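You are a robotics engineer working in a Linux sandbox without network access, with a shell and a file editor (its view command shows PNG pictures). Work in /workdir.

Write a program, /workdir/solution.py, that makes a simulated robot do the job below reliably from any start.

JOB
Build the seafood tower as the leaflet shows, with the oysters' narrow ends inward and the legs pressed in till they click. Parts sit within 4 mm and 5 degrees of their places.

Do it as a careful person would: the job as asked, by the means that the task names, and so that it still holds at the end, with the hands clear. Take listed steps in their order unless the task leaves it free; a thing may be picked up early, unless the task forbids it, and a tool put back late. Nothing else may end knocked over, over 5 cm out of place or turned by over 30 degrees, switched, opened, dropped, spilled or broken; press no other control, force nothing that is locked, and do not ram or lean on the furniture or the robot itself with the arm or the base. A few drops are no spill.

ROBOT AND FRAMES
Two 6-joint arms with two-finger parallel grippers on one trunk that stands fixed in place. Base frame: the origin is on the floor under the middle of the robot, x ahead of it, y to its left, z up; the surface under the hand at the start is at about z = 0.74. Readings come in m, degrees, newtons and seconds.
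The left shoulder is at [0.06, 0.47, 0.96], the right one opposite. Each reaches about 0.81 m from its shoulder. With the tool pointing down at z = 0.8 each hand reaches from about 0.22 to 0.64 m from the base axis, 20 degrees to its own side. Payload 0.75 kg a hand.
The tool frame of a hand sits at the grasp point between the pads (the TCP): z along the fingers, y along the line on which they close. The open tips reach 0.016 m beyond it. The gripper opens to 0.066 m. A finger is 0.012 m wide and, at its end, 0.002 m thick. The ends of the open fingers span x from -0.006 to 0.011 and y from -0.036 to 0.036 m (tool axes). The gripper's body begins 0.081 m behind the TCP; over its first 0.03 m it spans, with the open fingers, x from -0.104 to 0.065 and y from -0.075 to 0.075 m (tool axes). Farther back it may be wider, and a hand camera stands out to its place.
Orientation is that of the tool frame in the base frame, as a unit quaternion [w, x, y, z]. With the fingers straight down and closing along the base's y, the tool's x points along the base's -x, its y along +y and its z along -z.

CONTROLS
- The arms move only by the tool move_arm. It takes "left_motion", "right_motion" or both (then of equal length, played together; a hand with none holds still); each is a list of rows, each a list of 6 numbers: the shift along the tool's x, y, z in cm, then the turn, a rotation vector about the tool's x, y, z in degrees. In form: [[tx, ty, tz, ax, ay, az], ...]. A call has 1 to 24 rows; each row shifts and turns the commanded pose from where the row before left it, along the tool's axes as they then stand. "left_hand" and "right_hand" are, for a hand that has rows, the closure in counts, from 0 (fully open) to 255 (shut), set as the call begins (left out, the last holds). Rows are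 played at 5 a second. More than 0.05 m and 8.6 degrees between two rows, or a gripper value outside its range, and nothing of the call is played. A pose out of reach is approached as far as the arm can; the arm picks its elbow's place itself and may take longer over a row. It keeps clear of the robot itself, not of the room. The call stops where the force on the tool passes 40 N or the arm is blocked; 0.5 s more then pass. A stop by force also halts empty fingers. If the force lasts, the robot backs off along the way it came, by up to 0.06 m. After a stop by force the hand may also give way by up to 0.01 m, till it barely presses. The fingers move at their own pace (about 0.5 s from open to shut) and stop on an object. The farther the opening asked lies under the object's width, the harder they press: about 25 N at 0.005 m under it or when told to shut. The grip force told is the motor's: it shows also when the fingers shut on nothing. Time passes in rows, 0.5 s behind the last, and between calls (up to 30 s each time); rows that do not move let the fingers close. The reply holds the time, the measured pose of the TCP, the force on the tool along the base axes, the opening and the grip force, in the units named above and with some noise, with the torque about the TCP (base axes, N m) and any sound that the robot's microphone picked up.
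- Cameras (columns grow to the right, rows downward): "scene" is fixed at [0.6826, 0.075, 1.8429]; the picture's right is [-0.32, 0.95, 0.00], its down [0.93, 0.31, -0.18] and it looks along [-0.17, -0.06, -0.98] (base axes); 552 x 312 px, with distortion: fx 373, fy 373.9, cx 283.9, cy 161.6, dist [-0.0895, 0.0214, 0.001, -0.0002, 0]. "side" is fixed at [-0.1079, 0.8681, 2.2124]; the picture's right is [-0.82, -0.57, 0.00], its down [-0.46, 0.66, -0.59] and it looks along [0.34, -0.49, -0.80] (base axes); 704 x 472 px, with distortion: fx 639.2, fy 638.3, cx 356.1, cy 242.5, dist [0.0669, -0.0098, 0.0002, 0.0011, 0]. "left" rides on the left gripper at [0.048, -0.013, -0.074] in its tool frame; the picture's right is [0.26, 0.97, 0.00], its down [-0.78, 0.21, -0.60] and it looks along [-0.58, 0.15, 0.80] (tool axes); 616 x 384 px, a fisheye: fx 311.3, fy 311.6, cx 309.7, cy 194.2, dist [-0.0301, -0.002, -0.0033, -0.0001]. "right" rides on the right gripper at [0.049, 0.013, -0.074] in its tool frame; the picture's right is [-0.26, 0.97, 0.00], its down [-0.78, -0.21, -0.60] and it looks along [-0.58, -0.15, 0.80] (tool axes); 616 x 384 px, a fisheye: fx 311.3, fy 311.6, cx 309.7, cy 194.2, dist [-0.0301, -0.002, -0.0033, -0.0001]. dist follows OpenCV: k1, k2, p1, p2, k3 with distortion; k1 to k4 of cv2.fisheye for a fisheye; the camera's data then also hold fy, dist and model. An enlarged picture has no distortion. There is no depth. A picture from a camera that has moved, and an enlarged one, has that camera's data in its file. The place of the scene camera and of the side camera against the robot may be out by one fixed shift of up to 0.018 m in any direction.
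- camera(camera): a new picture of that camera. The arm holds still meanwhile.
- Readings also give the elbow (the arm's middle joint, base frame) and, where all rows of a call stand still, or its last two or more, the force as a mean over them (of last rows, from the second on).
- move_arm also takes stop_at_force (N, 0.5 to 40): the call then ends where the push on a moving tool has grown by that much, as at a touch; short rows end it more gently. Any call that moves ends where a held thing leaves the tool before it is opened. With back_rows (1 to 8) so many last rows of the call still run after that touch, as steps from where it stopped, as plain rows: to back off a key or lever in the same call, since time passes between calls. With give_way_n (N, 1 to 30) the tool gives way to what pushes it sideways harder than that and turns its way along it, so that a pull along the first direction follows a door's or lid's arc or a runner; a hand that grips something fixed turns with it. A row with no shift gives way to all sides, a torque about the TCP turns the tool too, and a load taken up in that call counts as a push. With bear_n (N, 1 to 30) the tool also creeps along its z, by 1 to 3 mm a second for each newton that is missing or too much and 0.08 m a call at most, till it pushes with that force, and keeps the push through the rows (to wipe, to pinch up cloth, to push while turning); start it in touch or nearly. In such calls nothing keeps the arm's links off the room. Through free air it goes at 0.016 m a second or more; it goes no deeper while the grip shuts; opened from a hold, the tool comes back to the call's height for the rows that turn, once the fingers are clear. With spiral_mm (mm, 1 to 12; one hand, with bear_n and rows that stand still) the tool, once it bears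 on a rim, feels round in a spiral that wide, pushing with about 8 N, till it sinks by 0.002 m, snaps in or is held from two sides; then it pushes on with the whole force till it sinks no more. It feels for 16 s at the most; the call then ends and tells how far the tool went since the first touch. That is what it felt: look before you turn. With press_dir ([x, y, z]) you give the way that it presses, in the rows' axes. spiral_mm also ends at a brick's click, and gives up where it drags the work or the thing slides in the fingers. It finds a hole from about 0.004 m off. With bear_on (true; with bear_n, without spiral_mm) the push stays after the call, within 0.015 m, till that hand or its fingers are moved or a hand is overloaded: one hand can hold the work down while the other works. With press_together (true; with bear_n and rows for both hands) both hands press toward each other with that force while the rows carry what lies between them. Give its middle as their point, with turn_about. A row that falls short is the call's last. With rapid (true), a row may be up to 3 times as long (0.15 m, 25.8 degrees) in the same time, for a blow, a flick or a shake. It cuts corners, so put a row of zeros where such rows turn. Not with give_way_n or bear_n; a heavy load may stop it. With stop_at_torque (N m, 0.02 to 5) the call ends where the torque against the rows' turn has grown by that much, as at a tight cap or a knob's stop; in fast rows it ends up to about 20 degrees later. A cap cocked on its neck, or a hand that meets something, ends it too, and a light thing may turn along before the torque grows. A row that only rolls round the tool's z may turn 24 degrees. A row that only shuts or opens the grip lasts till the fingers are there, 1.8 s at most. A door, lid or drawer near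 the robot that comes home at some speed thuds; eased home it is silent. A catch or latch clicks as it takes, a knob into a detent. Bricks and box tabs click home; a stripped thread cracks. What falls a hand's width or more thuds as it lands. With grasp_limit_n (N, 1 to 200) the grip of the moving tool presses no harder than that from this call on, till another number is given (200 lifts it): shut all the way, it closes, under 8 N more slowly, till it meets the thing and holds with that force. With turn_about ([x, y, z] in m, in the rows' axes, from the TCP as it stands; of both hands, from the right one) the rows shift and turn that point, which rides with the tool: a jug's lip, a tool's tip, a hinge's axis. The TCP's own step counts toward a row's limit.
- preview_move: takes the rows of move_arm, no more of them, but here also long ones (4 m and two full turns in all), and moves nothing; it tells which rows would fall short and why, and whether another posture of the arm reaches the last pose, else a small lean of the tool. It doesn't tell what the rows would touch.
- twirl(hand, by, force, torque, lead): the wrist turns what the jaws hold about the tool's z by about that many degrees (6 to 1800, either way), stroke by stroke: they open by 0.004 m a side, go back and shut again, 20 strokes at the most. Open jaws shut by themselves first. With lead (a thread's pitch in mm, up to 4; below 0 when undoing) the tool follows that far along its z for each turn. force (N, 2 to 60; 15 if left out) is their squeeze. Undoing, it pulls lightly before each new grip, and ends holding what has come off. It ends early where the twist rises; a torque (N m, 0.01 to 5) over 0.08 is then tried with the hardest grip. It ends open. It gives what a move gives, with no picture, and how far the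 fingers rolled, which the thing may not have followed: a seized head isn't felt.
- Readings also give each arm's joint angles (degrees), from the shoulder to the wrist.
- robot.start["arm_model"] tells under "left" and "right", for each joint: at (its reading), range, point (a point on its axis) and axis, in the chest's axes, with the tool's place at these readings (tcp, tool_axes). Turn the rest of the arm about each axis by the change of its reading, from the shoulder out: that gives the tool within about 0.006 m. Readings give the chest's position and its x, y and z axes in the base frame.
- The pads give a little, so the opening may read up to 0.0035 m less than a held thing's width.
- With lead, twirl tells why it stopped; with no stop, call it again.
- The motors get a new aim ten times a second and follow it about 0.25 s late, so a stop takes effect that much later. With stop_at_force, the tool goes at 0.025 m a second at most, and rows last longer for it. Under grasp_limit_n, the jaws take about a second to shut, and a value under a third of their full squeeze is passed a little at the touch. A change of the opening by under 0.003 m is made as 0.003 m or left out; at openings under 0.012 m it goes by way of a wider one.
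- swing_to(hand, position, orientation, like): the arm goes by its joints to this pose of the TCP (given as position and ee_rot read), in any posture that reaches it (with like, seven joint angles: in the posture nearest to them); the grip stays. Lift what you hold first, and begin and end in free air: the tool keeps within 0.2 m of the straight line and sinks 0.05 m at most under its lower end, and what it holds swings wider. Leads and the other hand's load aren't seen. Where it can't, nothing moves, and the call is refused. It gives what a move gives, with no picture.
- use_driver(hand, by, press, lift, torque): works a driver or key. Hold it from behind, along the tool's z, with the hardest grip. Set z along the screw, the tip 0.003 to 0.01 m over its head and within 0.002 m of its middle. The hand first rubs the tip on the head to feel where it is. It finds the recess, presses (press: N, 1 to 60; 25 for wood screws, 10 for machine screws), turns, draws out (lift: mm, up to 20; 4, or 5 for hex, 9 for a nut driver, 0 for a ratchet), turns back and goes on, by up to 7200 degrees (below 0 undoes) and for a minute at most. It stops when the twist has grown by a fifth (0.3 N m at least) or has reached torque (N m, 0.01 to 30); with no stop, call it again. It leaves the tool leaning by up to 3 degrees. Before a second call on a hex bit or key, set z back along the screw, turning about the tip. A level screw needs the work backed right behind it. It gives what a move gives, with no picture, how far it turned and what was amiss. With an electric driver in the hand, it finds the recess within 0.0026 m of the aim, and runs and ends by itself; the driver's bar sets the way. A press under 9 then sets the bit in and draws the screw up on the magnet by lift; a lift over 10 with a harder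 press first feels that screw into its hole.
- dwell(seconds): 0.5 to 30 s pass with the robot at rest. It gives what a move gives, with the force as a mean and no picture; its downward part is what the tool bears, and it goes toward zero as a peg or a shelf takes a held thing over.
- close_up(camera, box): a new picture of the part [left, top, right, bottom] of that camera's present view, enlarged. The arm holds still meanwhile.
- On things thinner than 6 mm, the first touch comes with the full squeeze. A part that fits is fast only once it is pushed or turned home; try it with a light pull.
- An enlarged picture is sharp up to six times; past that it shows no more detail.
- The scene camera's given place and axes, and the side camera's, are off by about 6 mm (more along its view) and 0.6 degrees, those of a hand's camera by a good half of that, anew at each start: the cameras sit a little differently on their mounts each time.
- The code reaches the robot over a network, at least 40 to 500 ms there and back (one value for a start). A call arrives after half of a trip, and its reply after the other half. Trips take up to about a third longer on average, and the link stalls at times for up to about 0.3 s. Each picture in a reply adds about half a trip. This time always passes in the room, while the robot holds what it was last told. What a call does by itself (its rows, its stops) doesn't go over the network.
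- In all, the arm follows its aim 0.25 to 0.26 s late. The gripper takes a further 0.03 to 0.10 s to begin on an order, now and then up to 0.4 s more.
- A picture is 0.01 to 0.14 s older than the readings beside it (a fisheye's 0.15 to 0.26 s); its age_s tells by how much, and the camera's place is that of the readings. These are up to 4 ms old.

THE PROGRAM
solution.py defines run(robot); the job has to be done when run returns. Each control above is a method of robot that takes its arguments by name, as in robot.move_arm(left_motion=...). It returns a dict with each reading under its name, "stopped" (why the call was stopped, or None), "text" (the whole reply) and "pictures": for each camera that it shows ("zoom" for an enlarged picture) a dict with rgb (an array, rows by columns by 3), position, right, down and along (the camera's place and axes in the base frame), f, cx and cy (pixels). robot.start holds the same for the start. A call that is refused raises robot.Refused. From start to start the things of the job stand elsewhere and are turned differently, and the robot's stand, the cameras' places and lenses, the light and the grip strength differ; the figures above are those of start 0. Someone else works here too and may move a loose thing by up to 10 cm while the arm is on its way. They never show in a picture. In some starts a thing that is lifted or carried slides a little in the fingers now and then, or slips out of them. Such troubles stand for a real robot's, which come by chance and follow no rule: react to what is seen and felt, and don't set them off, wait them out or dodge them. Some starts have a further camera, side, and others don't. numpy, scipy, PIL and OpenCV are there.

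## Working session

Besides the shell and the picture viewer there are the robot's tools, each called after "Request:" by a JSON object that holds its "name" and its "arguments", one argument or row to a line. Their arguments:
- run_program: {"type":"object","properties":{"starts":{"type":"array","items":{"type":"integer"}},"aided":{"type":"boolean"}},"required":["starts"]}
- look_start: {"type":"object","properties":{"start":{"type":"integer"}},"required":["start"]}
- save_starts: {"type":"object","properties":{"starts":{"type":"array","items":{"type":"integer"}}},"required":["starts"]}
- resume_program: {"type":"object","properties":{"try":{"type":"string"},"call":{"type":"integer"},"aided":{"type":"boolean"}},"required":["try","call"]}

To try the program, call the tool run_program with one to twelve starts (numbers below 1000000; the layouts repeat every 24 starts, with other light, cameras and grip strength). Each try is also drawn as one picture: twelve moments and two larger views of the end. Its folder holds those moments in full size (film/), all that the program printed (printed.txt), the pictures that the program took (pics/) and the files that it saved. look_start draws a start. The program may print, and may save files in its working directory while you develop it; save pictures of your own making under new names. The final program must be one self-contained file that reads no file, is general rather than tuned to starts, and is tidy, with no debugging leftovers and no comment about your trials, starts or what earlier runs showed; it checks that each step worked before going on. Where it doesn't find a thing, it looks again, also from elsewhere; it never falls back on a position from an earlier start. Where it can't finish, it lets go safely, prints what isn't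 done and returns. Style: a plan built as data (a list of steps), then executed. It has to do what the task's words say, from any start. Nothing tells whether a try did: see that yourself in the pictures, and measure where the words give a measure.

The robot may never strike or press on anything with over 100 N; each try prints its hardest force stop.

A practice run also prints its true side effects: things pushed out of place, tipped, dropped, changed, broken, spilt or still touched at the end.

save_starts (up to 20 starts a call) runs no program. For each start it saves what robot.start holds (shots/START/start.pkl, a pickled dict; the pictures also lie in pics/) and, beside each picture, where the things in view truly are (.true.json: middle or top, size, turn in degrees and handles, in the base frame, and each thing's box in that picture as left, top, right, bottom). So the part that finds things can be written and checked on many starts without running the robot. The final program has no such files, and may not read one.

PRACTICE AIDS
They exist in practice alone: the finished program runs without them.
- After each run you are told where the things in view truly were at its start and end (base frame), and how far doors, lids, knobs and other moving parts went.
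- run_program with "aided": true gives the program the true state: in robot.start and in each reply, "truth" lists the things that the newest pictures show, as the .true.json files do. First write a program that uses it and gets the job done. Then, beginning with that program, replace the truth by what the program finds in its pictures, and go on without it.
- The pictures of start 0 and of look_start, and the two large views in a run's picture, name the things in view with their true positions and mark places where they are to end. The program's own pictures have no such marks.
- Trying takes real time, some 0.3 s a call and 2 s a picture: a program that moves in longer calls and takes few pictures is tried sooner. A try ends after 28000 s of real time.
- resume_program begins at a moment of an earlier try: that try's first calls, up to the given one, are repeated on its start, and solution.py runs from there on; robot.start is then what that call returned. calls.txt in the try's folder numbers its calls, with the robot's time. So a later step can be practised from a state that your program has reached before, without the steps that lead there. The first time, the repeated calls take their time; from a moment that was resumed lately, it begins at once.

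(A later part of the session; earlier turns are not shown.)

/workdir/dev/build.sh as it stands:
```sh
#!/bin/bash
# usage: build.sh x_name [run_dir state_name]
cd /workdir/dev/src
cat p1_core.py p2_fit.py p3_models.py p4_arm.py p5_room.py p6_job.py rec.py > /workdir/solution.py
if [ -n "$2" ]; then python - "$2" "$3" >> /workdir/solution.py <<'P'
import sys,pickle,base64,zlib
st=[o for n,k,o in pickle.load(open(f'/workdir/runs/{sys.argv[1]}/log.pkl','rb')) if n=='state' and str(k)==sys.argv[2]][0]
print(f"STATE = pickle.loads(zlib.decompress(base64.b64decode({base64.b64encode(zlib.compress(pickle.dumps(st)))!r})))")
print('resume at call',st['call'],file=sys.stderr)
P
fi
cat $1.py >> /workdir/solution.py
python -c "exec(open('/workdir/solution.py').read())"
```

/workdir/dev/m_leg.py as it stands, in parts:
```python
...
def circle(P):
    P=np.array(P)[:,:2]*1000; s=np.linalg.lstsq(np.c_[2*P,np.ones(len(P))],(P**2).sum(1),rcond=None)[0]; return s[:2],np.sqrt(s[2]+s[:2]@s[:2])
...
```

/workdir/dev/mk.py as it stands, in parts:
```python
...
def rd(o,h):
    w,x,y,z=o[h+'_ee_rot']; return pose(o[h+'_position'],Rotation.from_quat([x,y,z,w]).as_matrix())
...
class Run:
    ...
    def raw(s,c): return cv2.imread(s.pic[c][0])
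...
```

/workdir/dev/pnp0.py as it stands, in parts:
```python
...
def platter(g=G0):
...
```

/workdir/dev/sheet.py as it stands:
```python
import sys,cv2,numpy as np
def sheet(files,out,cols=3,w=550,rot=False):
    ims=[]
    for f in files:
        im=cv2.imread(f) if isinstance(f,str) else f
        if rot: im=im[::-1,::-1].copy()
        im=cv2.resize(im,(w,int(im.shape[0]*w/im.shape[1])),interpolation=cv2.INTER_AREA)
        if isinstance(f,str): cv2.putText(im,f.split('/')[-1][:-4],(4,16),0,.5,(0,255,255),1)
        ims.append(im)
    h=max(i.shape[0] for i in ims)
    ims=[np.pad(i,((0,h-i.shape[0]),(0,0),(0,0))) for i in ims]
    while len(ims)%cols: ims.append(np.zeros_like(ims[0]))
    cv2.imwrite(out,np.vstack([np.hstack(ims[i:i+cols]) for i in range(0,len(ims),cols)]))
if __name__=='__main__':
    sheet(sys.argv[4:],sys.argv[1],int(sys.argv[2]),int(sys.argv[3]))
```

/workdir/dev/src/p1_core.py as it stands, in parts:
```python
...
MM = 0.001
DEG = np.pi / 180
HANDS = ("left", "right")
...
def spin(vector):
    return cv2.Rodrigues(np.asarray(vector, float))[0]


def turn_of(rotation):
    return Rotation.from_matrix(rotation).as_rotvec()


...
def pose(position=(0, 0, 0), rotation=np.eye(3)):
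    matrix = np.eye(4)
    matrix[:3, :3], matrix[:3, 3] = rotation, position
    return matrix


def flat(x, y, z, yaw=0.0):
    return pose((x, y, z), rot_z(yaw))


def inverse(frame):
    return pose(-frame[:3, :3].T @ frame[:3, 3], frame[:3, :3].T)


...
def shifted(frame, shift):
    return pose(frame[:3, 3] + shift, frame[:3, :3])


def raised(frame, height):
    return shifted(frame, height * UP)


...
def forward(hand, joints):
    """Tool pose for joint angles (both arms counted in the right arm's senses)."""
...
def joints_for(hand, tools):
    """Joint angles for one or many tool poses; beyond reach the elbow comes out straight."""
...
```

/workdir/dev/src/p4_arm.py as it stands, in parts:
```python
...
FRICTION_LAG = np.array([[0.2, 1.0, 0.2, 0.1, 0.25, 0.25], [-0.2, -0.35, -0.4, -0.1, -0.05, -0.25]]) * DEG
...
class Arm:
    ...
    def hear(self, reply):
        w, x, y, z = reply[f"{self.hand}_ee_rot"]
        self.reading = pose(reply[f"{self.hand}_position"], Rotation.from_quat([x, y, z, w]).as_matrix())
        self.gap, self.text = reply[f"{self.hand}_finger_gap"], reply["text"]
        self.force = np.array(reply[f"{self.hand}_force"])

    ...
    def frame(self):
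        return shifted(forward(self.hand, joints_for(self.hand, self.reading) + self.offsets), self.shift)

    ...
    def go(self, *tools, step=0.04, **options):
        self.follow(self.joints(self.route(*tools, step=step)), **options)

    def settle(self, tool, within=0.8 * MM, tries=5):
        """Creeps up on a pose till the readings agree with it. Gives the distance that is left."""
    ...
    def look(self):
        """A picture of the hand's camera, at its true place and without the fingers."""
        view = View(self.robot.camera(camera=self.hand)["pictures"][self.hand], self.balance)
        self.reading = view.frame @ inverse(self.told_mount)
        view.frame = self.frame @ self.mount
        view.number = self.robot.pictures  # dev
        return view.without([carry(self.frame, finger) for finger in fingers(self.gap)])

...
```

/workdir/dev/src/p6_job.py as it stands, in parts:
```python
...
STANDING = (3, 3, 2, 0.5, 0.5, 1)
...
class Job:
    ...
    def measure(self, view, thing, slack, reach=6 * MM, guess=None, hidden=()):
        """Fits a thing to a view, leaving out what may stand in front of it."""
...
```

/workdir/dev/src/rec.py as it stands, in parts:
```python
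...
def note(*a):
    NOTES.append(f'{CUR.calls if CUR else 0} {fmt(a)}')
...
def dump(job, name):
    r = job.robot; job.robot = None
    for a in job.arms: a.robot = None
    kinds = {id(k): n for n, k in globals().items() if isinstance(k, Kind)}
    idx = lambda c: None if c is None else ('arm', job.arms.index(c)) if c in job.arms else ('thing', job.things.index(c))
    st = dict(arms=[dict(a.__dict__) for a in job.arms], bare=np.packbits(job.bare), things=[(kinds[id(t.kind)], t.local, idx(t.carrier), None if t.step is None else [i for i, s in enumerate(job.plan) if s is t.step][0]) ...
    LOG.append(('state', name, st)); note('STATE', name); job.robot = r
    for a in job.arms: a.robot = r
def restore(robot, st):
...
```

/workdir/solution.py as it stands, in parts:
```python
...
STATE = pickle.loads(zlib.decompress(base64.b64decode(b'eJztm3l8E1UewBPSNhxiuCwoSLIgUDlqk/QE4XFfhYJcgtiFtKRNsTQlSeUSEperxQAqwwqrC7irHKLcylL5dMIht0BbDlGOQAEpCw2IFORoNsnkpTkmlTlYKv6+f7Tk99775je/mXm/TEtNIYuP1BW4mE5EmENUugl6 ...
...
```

View /workdir/viz/a.png

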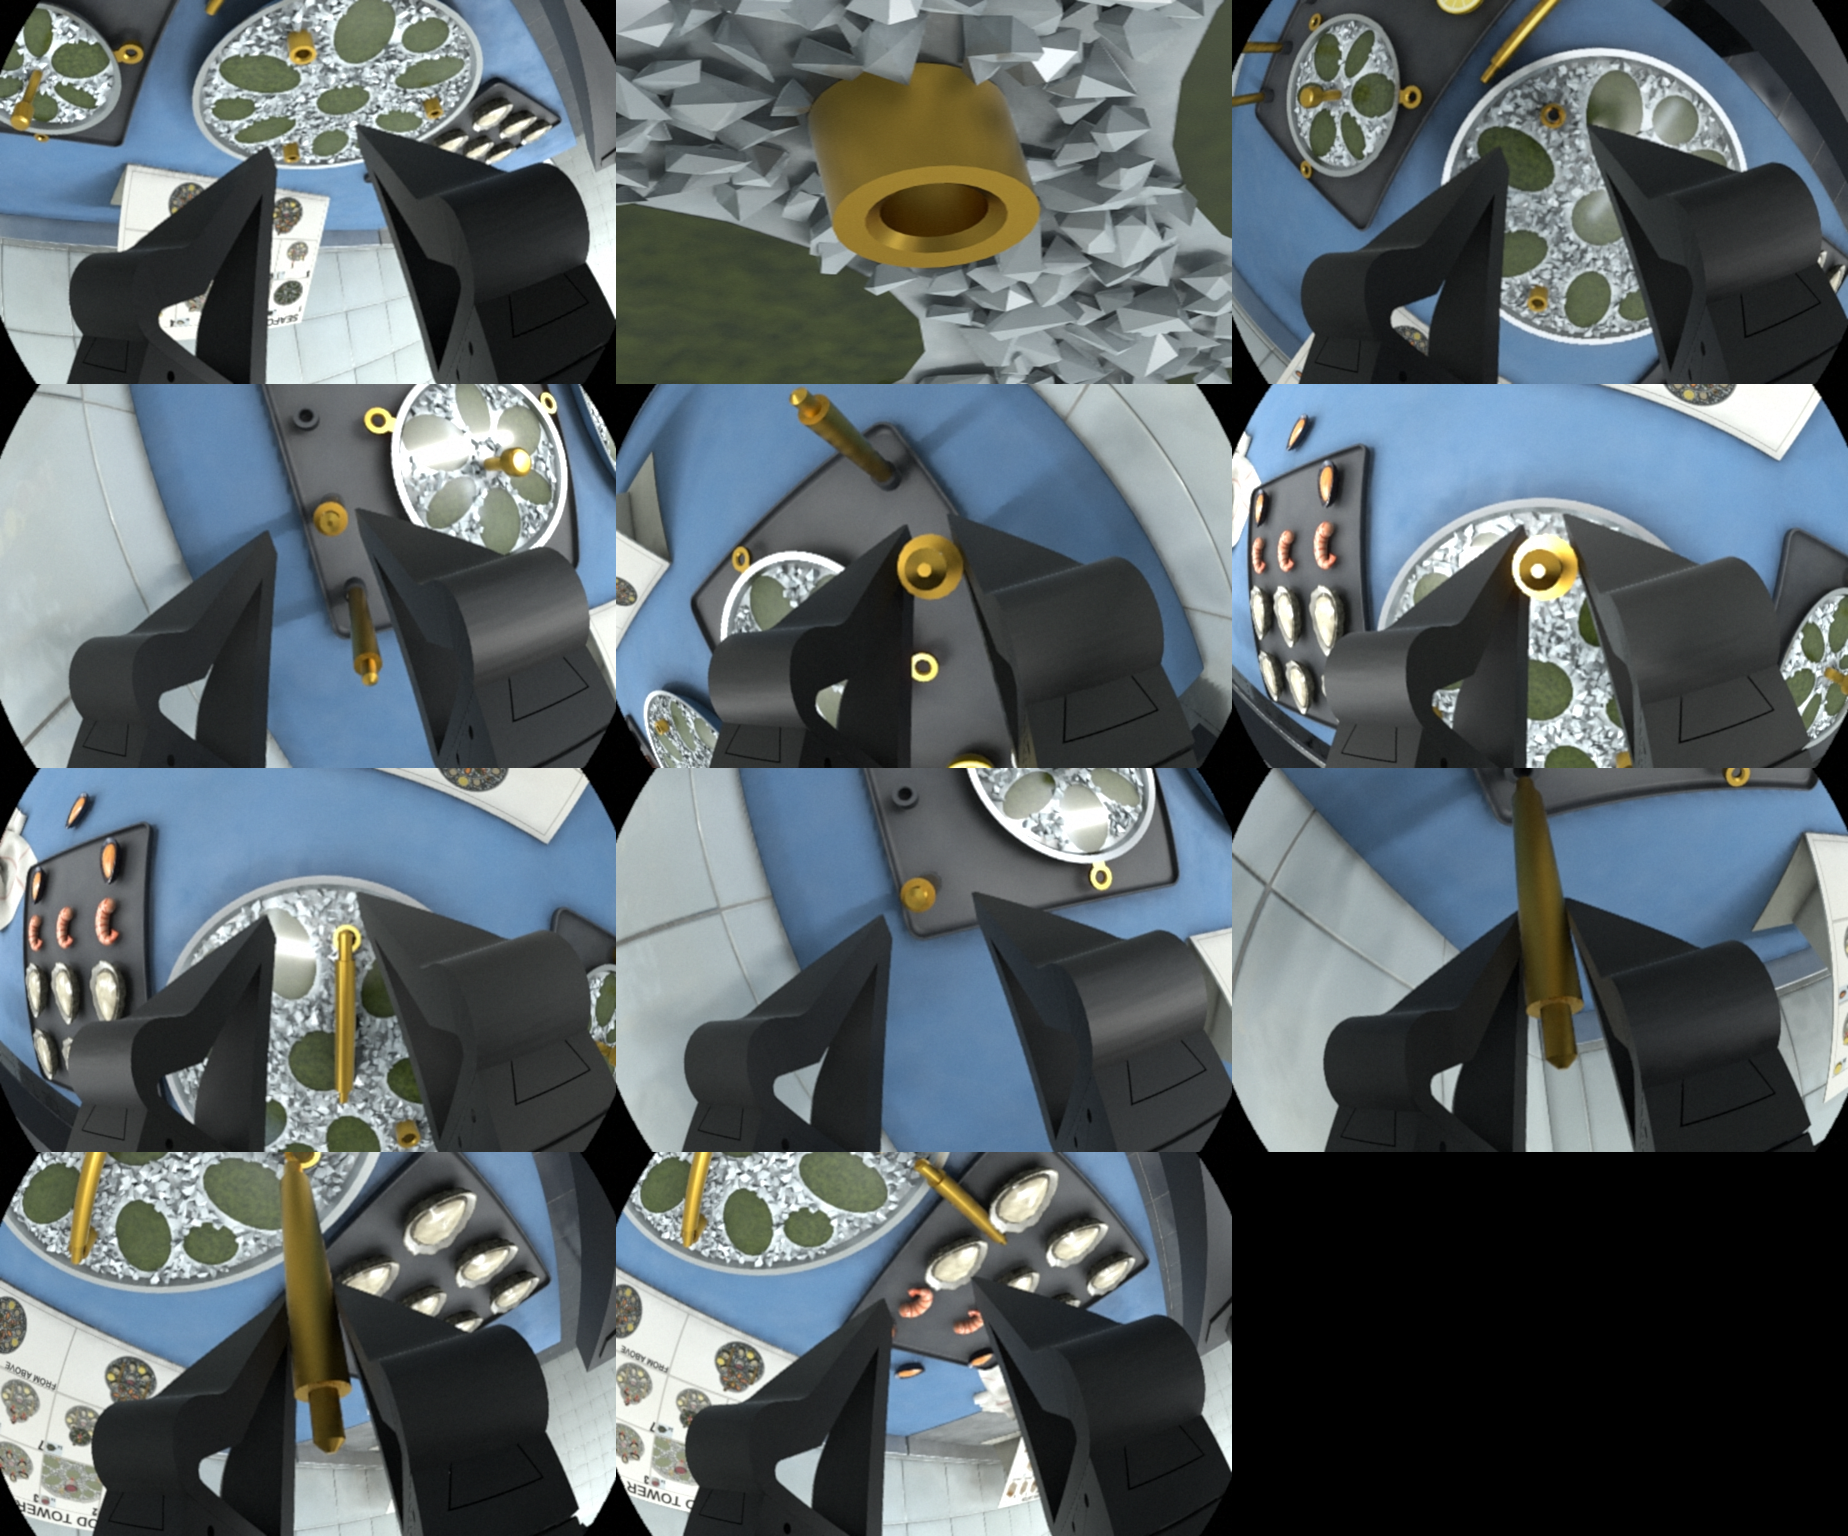

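```bash
cd /workdir/dev; cat > src/x_leg3.py <<'E'

def main(robot):
    job = restore(robot, STATE); right, left = job.arms
    for a in job.arms: a.hear(robot.dwell(seconds=0.5))
    leg = [t for t in job.things if t.carrier is right][0]; arm = right
    socket = job.platter.frame @ flat(0, 0, 0, 120 * DEG) @ flat(.103, 0, .04)
    job.measure(arm.look(), job.platter, STANDING)
    tool = shifted(arm.frame, socket[:3, 3] - leg.frame[:3, 3])
    arm.go(raised(tool, .003)); note('miss', arm.settle(raised(tool, .003)) / MM)
    robot.close_up(camera='right', box=[240, 0, 360, 75])
    for i in range(18):
        o = robot.move_arm(right_motion=[np.r_[arm.frame[:3, :3].T @ [0, 0, -.25], 0, 0, 0].tolist(), [0] * 6, [0] * 6]); arm.hear(o)
        note('step', 3 - 2.5 * (i + 1), (leg.frame - socket)[:3, 3] / MM, turn_of(leg.frame[:3, :3] @ tool[:3, :3].T @ np.eye(3) @ inverse(leg.local)[:3, :3].T.T if False else arm.frame[:3, :3] @ tool[:3, :3].T) / DEG, arm.force)
        if i in (3, 8, 13): robot.close_up(camera='right', box=[240, 0, 360, 75])
        if arm.force[2] > 30 or 'click' in o['text']: break
    robot.close_up(camera='right', box=[240, 0, 360, 75]); arm.look()
E
./build.sh x_leg3 014_start9 over1
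```

```text
resume at call 162
```

Request:
{"name": "resume_program", "arguments": {
  "try": "014_start9",
  "call": 162,
  "aided": true
}}

```text
start 9: the program ran to its end; ended at 361 s after 31 calls; force stops 0; side effects: st leg2 is still touched; picture: runs/015_start9/film.png
truly, at the start (base frame, m): large ice platter middle [0.398, -0.05, 0.76], turned -90.0 degrees; oyster middle [0.276, 0.323, 0.755], turned 17.0 degrees; oyster middle [0.293, 0.242, 0.755], turned 5.0 degrees; oyster middle [0.311, 0.16, 0.755], turned 15.0 degrees; oyster middle [0.366, 0.342, 0.755], turned 8.0 degrees; oyster middle [0.383, 0.261, 0.755], turned 20.0 degrees; oyster middle [0.401, 0.18, 0.755], turned 9.0 degrees; lemon half middle [0.295, -0.274, 0.755], turned -94.0 degrees; lemon half middle [0.291, -0.34, 0.755], turned -94.0 degrees; lemon half middle [0.287, -0.405, 0.755], turned -94.0 degrees; sauce pot middle [0.282, -0.471, 0.761], turned -94.0 degrees; small ice dish middle [0.46, -0.353, 0.777], turned -94.0 degrees; prawn middle [0.443, 0.361, 0.753], turned 18.0 degrees; mussel middle [0.509, 0.372, 0.753], turned 6.0 degrees; prawn middle [0.461, 0.279, 0.753], turned 7.0 degrees; mussel middle [0.614, 0.318, 0.749], turned -23.0 degrees
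truly, at the end (base frame, m): large ice platter middle [0.398, -0.05, 0.76], turned -90.0 degrees; oyster middle [0.276, 0.323, 0.755], turned 17.0 degrees; oyster middle [0.293, 0.242, 0.755], turned 5.0 degrees; oyster middle [0.311, 0.16, 0.755], turned 15.0 degrees; oyster middle [0.366, 0.342, 0.755], turned 8.0 degrees; oyster middle [0.383, 0.261, 0.755], turned 20.0 degrees; oyster middle [0.401, 0.18, 0.755], turned 9.0 degrees; lemon half middle [0.295, -0.274, 0.755], turned -94.0 degrees; lemon half middle [0.291, -0.34, 0.755], turned -94.0 degrees; lemon half middle [0.287, -0.405, 0.755], turned -94.0 degrees; sauce pot middle [0.282, -0.471, 0.761], turned -94.0 degrees; small ice dish middle [0.46, -0.353, 0.777], turned -94.0 degrees; prawn middle [0.443, 0.361, 0.753], turned 18.0 degrees; mussel middle [0.509, 0.372, 0.754], turned 6.0 degrees; prawn middle [0.461, 0.279, 0.753], turned 7.0 degrees; mussel middle [0.614, 0.318, 0.749], turned -23.0 degrees
```

```bash
cd /workdir; grep -v "times; it" runs/015_start9/notes.txt | cut -c1-230; cd dev; python - <<'E'
from mk import *
r=Run('015_start9')
ims=[cv2.resize(r.raw(c),(616,384)) for c in list(r.pic)[1:]]
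ims+=[0*ims[0]]*(6-len(ims))
cv2.imwrite('/workdir/viz/a.png',np.vstack([np.hstack(ims[i:i+3]) for i in range(0,6,3)]))
E
```

```text
165   fit platter 0.86 132 [-0.    0.64  0.51] [-0.12  0.15 -0.  ]
169 miss 0.46
171 step 0.50 [0.46 1.58 3.53] [ 0.42 -0.26 -0.24] [ 3.   4.2 -1.9]
172 step -2.00 [1.11 2.63 3.84] [ 0.62 -0.43 -0.09] [ 2.5  3.1 -0.4]
173 step -4.50 [1.27 3.44 3.54] [ 0.79 -0.45 -0.18] [2.3 3.7 0.7]
174 step -7.00 [1.9  4.32 3.35] [ 1.01 -0.61 -0.13] [ 1.5  3.  -0.2]
176 step -9.50 [1.9  4.69 2.46] [ 1.17 -0.65 -0.13] [1.7 1.9 0.3]
177 step -12.00 [2.25 5.74 1.98] [ 1.48 -0.75 -0.06] [0.5 1.9 0. ]
178 step -14.50 [2.06 5.64 0.58] [ 1.48 -0.76 -0.07] [1.3 2.2 0.8]
179 step -17.00 [ 2.32  5.83 -0.62] [ 1.6  -0.95 -0.1 ] [0.6 1.9 2.7]
180 step -19.50 [ 3.35  6.81 -0.51] [ 1.82 -1.1  -0.04] [1.4 1.1 3.8]
182 step -22.00 [ 4.15  8.49 -0.38] [ 2.26 -1.36 -0.15] [1.1 0.8 5. ]
183 step -24.50 [ 4.83  9.39 -0.28] [ 2.32 -1.45 -0.16] [-0.9 -0.6  6.4]
184 step -27.00 [ 5.58 10.64 -0.44] [ 2.64 -1.56 -0.09] [-0.3  0.8  6.6]
185 step -29.50 [ 6.85 12.52 -0.7 ] [ 2.97 -1.9  -0.05] [-0.1  1.8  8.7]
186 step -32.00 [ 7.51 14.1  -0.56] [ 3.3  -1.97 -0.13] [ 1.   1.5 10.4]
188 step -34.50 [ 8.54 15.15 -0.5 ] [ 3.68 -2.17 -0.08] [ 0.3  1.9 10.6]
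189 step -37.00 [ 9.09 16.21 -0.45] [ 4.   -2.27 -0.01] [ 1.1  2.7 11.8]
190 step -39.50 [ 9.61 17.24 -0.84] [ 4.13 -2.45 -0.13] [ 2.2  2.7 13.7]
191 step -42.00 [10.63 18.89 -0.77] [ 4.51 -2.65 -0.07] [ 0.9  2.1 13.7]
193 END real 48.01 cpu 0.29
```

```bash
cd /workdir/dev; cat > m_stiff.py <<'E'
from mk import *
def jac(h,q):
    T=forward(h,q); J=np.zeros((6,6))
    for i in range(6):
        T2=forward(h,q+1e-6*np.eye(6)[i]); J[:3,i]=(T2[:3,3]-T[:3,3])/1e-6; J[3:,i]=turn_of(T2[:3,:3]@T[:3,:3].T)/1e-6
    return J
def track(r,h,x0,lo=0):
    st=[o for n,k,o in r.log if n=='start'][0]; cmd=rd(st,h)@pose(x0[:3],spin(x0[3:])); out=[]
    for c,(n,k,o) in r.calls.items():
        if n=='move_arm' and h+'_motion' in k:
            if 'out of reach' in o['text'] or o['stopped']: break
            for row in k[h+'_motion']: cmd=cmd@pose(np.array(row[:3])/100,spin(np.array(row[3:])*DEG))
            q=joints_for(h,rd(o,h)); out.append((c,q,joints_for(h,cmd),np.r_[o[h+'_force'],o[h+'_moment']],k))
    return out
if __name__=='__main__':
  for name,h in (('012_start9','left'),('012_start9','right'),('012_start0','right'),('012_start0','left')):
    r=Run(name); D=track(r,h,np.zeros(6)); TAU=np.array([jac(h,q).T@w for c,q,qc,w,k in D])
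    def f(x):
        D=track(r,h,x[:6]); d=np.array([qc-q for c,q,qc,w,k in D])/DEG
        return ((d+TAU*x[6:12]-x[12:18])/[.1,.1,.1,.2,.2,.3]).ravel()
    s=least_squares(f,np.r_[np.zeros(6),np.ones(6),np.zeros(6)],x_scale=np.r_[[.001]*6,[1]*12],loss='soft_l1',max_nfev=6)
    D=track(r,h,s.x[:6]); d=np.array([qc-q for c,q,qc,w,k in D])/DEG
    print(name,h,len(D),'x0',s.x[:3]*1000,s.x[3:6]/DEG,'\n deg/Nm',s.x[6:12],'const',s.x[12:],'res',np.std(s.fun.reshape(-1,6),0)*[.1,.1,.1,.2,.2,.3]); print(' lag pct',np.percentile(-d,[3,15,50,85,97],axis=0).T.round(2).tolist())
    pickle.dump((D,TAU),open(f'/tmp/tr_{name}_{h}.pkl','wb'))
  r=Run('015_start9'); D=track(r,'right',np.zeros(6))[-18:]; TAU=np.array([jac('right',q).T@w for c,q,qc,w,k in D]); d=np.array([qc-q for c,q,qc,w,k in D])/DEG
  print(np.c_[d,TAU][::2]); print([np.polyfit(TAU[:,i],d[:,i],1)[0] for i in range(6)])
E
python m_stiff.py
```

```text
012_start9 left 338 x0 [ 0.5  -1.75  0.51] [ 0.19  0.02 -0.03] 
 deg/Nm [0.25 0.67 0.31 0.05 0.03 1.44] const [-0.12  0.48 -0.33  0.34 -0.11 -0.3 ] res [0.27 0.65 0.37 0.43 0.29 0.42]
 lag pct [[-0.31, -0.19, 0.11, 0.42, 0.62], [-1.16, -1.03, -0.69, 0.37, 1.07], [-0.39, -0.09, 0.33, 0.82, 1.14], [-1.07, -0.83, -0.33, 0.13, 0.42], [-0.41, -0.18, 0.12, 0.4, 0.68], [-0.56, -0.1, 0.3, 0.71, 1.14]]
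012_start9 right 95 x0 [-0.34  1.65 -1.39] [-0.32 -0.22  0.02] 
 deg/Nm [ 0.18  0.62  0.37  1.1  -0.08  1.67] const [ 0.17  0.15 -0.36 -0.23 -0.05  0.16] res [0.26 0.67 0.37 0.5  0.29 0.48]
 lag pct [[-0.64, -0.38, -0.2, 0.15, 0.34], [-0.75, -0.65, -0.0, 1.18, 1.52], [-0.37, -0.17, 0.31, 0.9, 1.38], [-0.47, -0.34, 0.24, 0.68, 1.17], [-0.49, -0.22, 0.07, 0.39, 0.53], [-1.14, -0.66, -0.13, 0.25, 0.48]]
012_start0 right 192 x0 [-1.47  0.27 -0.54] [-0.16 -0.09 -0.02] 
 deg/Nm [0.19 0.37 0.25 0.56 0.06 1.19] const [-0.02  0.07 -0.41 -0.03 -0.17  0.04] res [0.25 0.78 0.53 0.56 0.32 0.48]
 lag pct [[-0.38, -0.27, 0.01, 0.29, 0.36], [-0.98, -0.7, -0.02, 1.04, 1.54], [-0.7, -0.17, 0.45, 0.98, 1.5], [-0.58, -0.37, 0.0, 0.49, 1.65], [-0.45, -0.14, 0.16, 0.48, 0.82], [-1.33, -0.37, -0.01, 0.26, 0.61]]
012_start0 left 123 x0 [-1.93 -1.21  1.  ] [ 0.14 -0.11  0.01] 
 deg/Nm [0.39 0.49 0.27 0.19 0.03 1.64] const [-0.14  0.43 -0.41  0.15 -0.36  0.02] res [0.31 0.67 0.36 0.37 0.31 0.34]
 lag pct [[-0.42, -0.27, 0.21, 0.44, 0.56], [-1.18, -0.96, -0.45, 0.73, 1.05], [-0.35, -0.08, 0.42, 0.91, 1.24], [-0.8, -0.59, -0.15, 0.21, 0.38], [-0.3, 0.06, 0.36, 0.72, 0.88], [-0.68, -0.4, -0.02, 0.38, 0.6]]
[[ 0.01 -1.16 -0.39 -0.03  0.15  0.12 -0.29  0.79 -0.68 -0.13 -0.76 -0.04]
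 [-0.03 -0.87 -0.02 -0.09 -0.08  0.2  -0.06 -0.67 -1.39 -0.1  -0.79 -0.06]
 [-0.06 -0.52  0.03 -0.13 -0.05  0.27 -0.35 -0.31 -0.74 -0.05 -0.42  0.04]
 [-0.08 -0.22  0.01 -0.25 -0.01  0.38  0.03 -0.61 -0.94 -0.05 -0.48 -0.06]
 [-0.13  0.11  0.06 -0.09  0.07  0.32 -0.39 -2.17 -1.63 -0.18 -0.39 -0.03]
 [-0.21  0.39  0.43  0.08  0.03  0.08  0.33 -3.57 -1.91  0.07 -0.19 -0.02]
 [-0.24  0.64  0.65  0.12  0.34  0.15  0.58 -5.23 -3.54  0.08 -0.93  0.01]
 [-0.19  1.    0.81 -0.06  0.57  0.26  0.43 -6.34 -4.27 -0.02 -1.1  -0.03]
 [-0.25  1.29  1.05  0.02  0.57  0.13 -0.31 -8.39 -5.93 -0.24 -1.71 -0.04]]
[np.float64(-0.09969668480606543), np.float64(-0.25351046279736417), np.float64(-0.24656752167909227), np.float64(-0.05350570502615251), np.float64(-0.49091212911935717), np.float64(-0.8727933500873883)]
```

```bash
cd /workdir/dev; cat > plot.py <<'E'
import numpy as np,cv2
def panel(x,ys,title='',w=600,h=250,cols=None,line=False):
    im=np.full((h,w,3),255,np.uint8); x=np.asarray(x,float); ys=[np.asarray(y,float) for y in ys]; lo=min(y.min() for y in ys); hi=max(y.max() for y in ys)
    X=lambda v:int(40+(v-x.min())/(np.ptp(x)+1e-9)*(w-50)); Y=lambda v:int(h-15-(v-lo)/(hi-lo+1e-9)*(h-35))
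    for t in np.linspace(lo,hi,5): cv2.line(im,(40,Y(t)),(w,Y(t)),(225,)*3); cv2.putText(im,f'{t:.2f}',(0,Y(t)),0,.35,(0,0,0))
    for t in np.linspace(x.min(),x.max(),6): cv2.putText(im,f'{t:.2f}',(X(t)-15,h-3),0,.35,(0,0,0))
    for j,y in enumerate(ys):
        for i in range(len(x)):
            c=cols[i] if cols is not None else [(255,0,0),(0,0,255),(0,160,0)][j]
            cv2.circle(im,(X(x[i]),Y(y[i])),2,c,-1)
            if line and i: cv2.line(im,(X(x[i-1]),Y(y[i-1])),(X(x[i]),Y(y[i])),c)
    cv2.putText(im,title,(50,12),0,.45,(0,0,0)); return im
def grid(ims,n,path='/workdir/viz/a.png'):
    ims=list(ims); ims+=[ims[0]*0]*(-len(ims)%n); cv2.imwrite(path,np.vstack([np.hstack(ims[i:i+n]) for i in range(0,len(ims),n)]))
E
python - <<'E'
from m_stiff import *
from plot import *
r=Run('012_start9'); D=track(r,'left',np.zeros(6)); TAU=np.array([jac('left',q).T@w for c,q,qc,w,k in D]); ims=[]
c=np.array([d[0] for d in D]); q=np.array([d[1] for d in D])/DEG; qc=np.array([d[2] for d in D])/DEG; dq=np.diff(q,axis=0,prepend=q[:1])
for i in range(6):
    cols=[(0,0,255) if d>.05 else (255,0,0) if d<-.05 else (160,160,160) for d in dq[:,i]]
    ims+=[panel(c,[(q-qc)[:,i]],f'lag {i} vs call',cols=cols),panel(q[:,i],[(q-qc)[:,i]],'vs angle',cols=cols),panel(TAU[:,i],[(q-qc)[:,i]],'vs torque',cols=cols)]
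grid(ims,3)
E
```

```text
(no output)
```

View /workdir/viz/a.png

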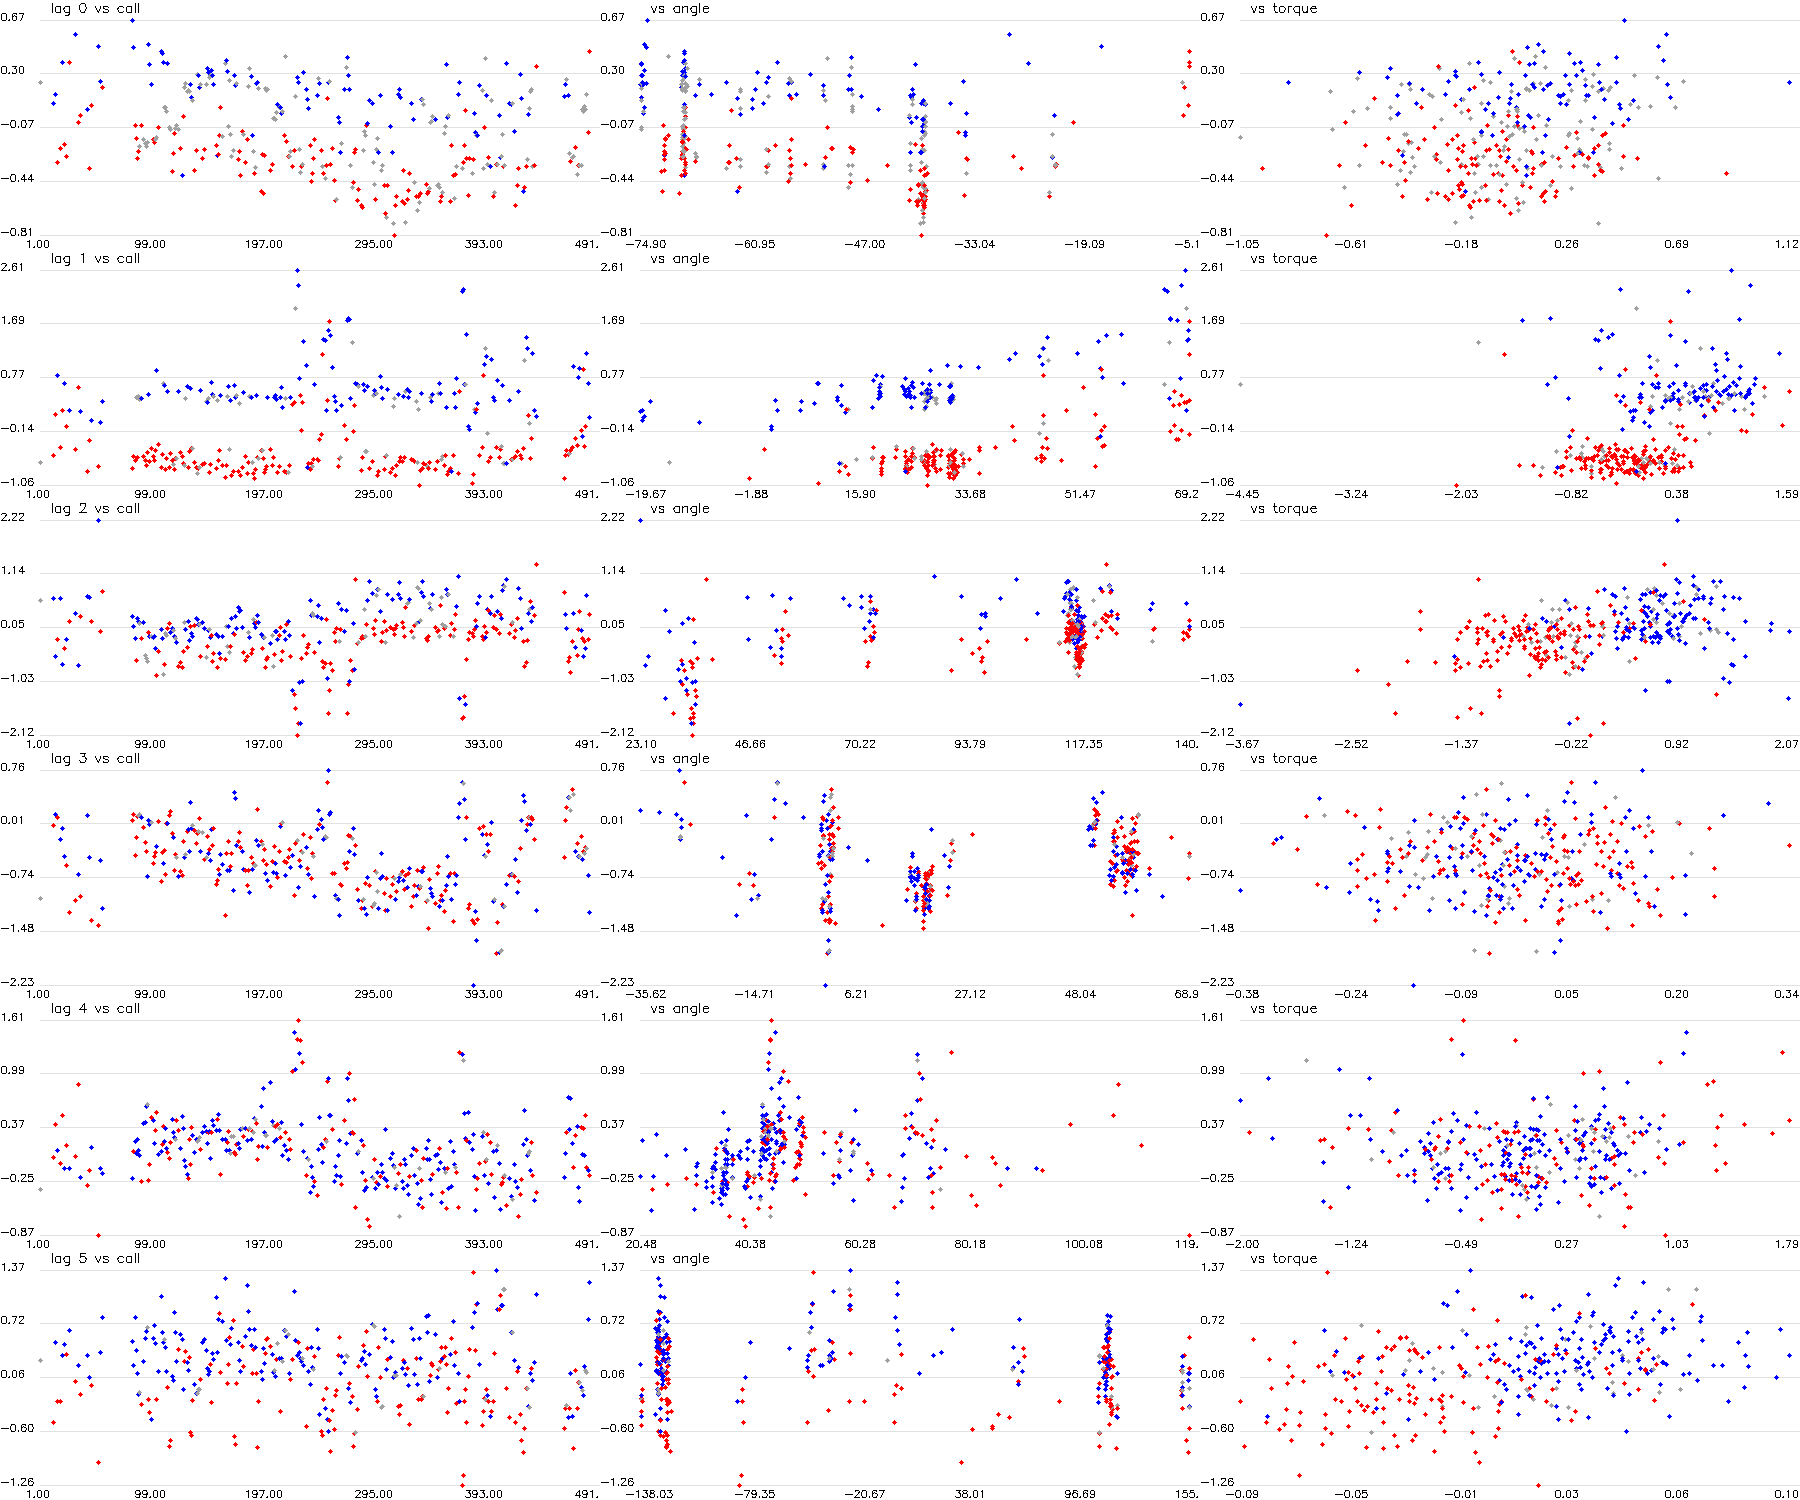

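```bash
cd /workdir/dev; python - <<'E'
from m_stiff import *
r=Run('012_start9')
C=[c for c in r.calls if 100<c<400 and r.calls[c][0]=='move_arm']
F=[rd(r.calls[c][2],'right') for c in C]
print('pos std',np.std([f[:3,3] for f in F],0)*1000,'rot std',np.std([turn_of(f[:3,:3]@F[0][:3,:3].T) for f in F],0)/DEG)
print('joint std',np.std([r.calls[c][2]['right_joint angles'] for c in C],0), 'force',np.std([r.calls[c][2]['right_force'] for c in C],0),np.std([r.calls[c][2]['right_moment'] for c in C],0),'elbow',np.std([r.calls[c][2]['right_elbow'] for c in C],0)*1000)
for c in C[:4]: print(r.calls[c][2]['right_ee_rot'],r.calls[c][2]['right_joint angles'],r.calls[c][2]['right_position'])
print(r.calls[C[0]][2]['text'][:1200])
c=[c for c in r.calls if r.calls[c][0]=='camera'][30]; print(r.calls[c][2].keys(), r.calls[c][2]['pictures'])
for h in HANDS:
  A=np.array([(joints_for(h,rd(o,h))/DEG,np.delete(o[h+'_joint angles'],2)) for c,(n,k,o) in r.calls.items() if n=='move_arm' and h+'_motion' in k])
  for i in range(6): p=np.polyfit(A[:,1,i],A[:,0,i],1); print(h,i,p,np.std(A[:,0,i]-np.polyval(p,A[:,1,i])))
E
```

```text
pos std [0.07 0.18 0.24] rot std [0.   0.04 0.05]
joint std [0.02 0.08 0.   0.01 0.   0.   0.05] force [0.54 0.49 0.47] [0.02 0.02 0.02] elbow [0.29 0.02 0.02]
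[-0.009, -0.037, 0.999, -0.007] [7.8, -15.6, 0.0, 120.3, -0.8, 76.5, 3.7] [0.3207, -0.4371, 0.9889]
[-0.009, -0.037, 0.999, -0.007] [7.8, -15.6, 0.0, 120.3, -0.8, 76.5, 3.7] [0.3207, -0.4372, 0.9889]
[-0.009, -0.037, 0.999, -0.007] [7.8, -15.6, 0.0, 120.4, -0.8, 76.5, 3.7] [0.3206, -0.4372, 0.9889]
[-0.009, -0.037, 0.999, -0.007] [7.8, -15.6, 0.0, 120.4, -0.8, 76.5, 3.7] [0.3206, -0.4372, 0.9889]
t: 201.8
left_position: [0.2884, 0.1497, 0.7882]
left_ee_rot: [0.304, -0.089, 0.948, 0.04]
left_force: [-1.5, 2.0, 1.9]
left_moment: [0.05, 0.0, 0.03]
left_finger_gap: 0.0605
left_grip_force: 0.0
left_joint angles: [71.7, 28.0, 0.0, 117.2, -54.3, 45.7, 125.3]
left_elbow: [0.1209, 0.286, 1.197]
right_position: [0.3207, -0.4371, 0.9889]
right_ee_rot: [-0.009, -0.037, 0.999, -0.007]
right_force: [1.1, 0.7, -1.1]
right_moment: [0.02, -0.03, -0.06]
right_finger_gap: 0.0554
right_grip_force: 0.1
right_joint angles: [7.8, -15.6, 0.0, 120.3, -0.8, 76.5, 3.7]
right_elbow: [0.037, -0.473, 1.265]
left joints allow a turn about the tool's z of: [70.0, -40.0]
chest position: [0.0, -0.0001, 0.9601]
chest axes: [[1.0, 0.0, 0.0], [0.0, 1.0, 0.0], [0.0, 0.0, 1.0]]
dict_keys(['stopped', 'text', 'taken', 'truth', 'pictures']) {'left': {'position': array([0.19, 0.12, 0.84]), 'right': array([-0.38,  0.92, -0.12]), 'down': array([0.24, 0.22, 0.95]), 'along': array([ 0.89,  0.33, -0.3 ]), 'f': 311.3, 'cx': 309.7, 'cy': 194.2, 'fy': 311.6, 'dist': array([-0.03, -0.  , -0.  , -0.  ]), 'model': 'fisheye', 'age_s': 0.241}}
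left 0 [-1.    0.01] 0.04043874639428549
left 1 [ 1.   -0.05] 0.05661676796325797
left 2 [1.   0.21] 0.09431108731365472
left 3 [-1.   -0.01] 0.10578800930875096
left 4 [1.   0.04] 0.09166774460729953
left 5 [-1.   -0.05] 0.1013525592584433
right 0 [ 1. -0.] 0.03891926384241144
right 1 [ 1.   -0.07] 0.054537671696522315
right 2 [1.   0.15] 0.08729009370967326
right 3 [1.   0.01] 0.0710477685098004
right 4 [ 1.   -0.09] 0.07921095526682075
right 5 [1.   0.03] 0.08372149509282253
```

```bash
cd /workdir/dev; cat > m_step.py <<'E'
from m_stiff import *
from plot import *
rows=[]
for name in sys.argv[1:]:
  r=Run(name)
  for h in HANDS:
    prev=None; sign=np.zeros(6); lag=FRICTION_LAG.mean(0)
    for c,(n,k,o) in r.calls.items():
        if n!='move_arm' or h+'_motion' not in k: continue
        q=np.delete(o[h+'_joint angles'],2)*([-1,1,1,-1,1,-1] if h=='left' else 1)
        if prev is not None and 'out of reach' not in o['text']:
            cmd=forward(h,prev*DEG-np.where(sign>0,FRICTION_LAG[1],FRICTION_LAG[0])); q0=joints_for(h,cmd)
            for row in k[h+'_motion']: cmd=cmd@pose(np.array(row[:3])/100,spin(np.array(row[3:])*DEG))
            dc=(joints_for(h,cmd)-q0)/DEG
            if np.abs(dc).max()<6 and np.abs(dc).max()>0: rows.append(np.r_[dc,q-prev,sign,q,len(k[h+'_motion'])])
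        if prev is not None: sign=np.where(np.abs(q-prev)>.15,np.sign(q-prev),sign)
        prev=q
R=np.array(rows); ims=[]
for i in range(6):
    ok=np.abs(R[:,i])<(3 if i in(1,2) else 1.6)
    for s in (1,-1):
        m=ok&(R[:,12+i]==s); cols=[(0,0,255) if q>42 else (255,0,0) for q in R[m,19]]
        ims.append(panel(R[m,i],[R[m,6+i]],f'joint {i} last dir {s}: actual vs commanded',cols=cols,w=450,h=400))
grid(ims,4)
E
python m_step.py 012_start9 012_start0
```

```text
(no output)
```

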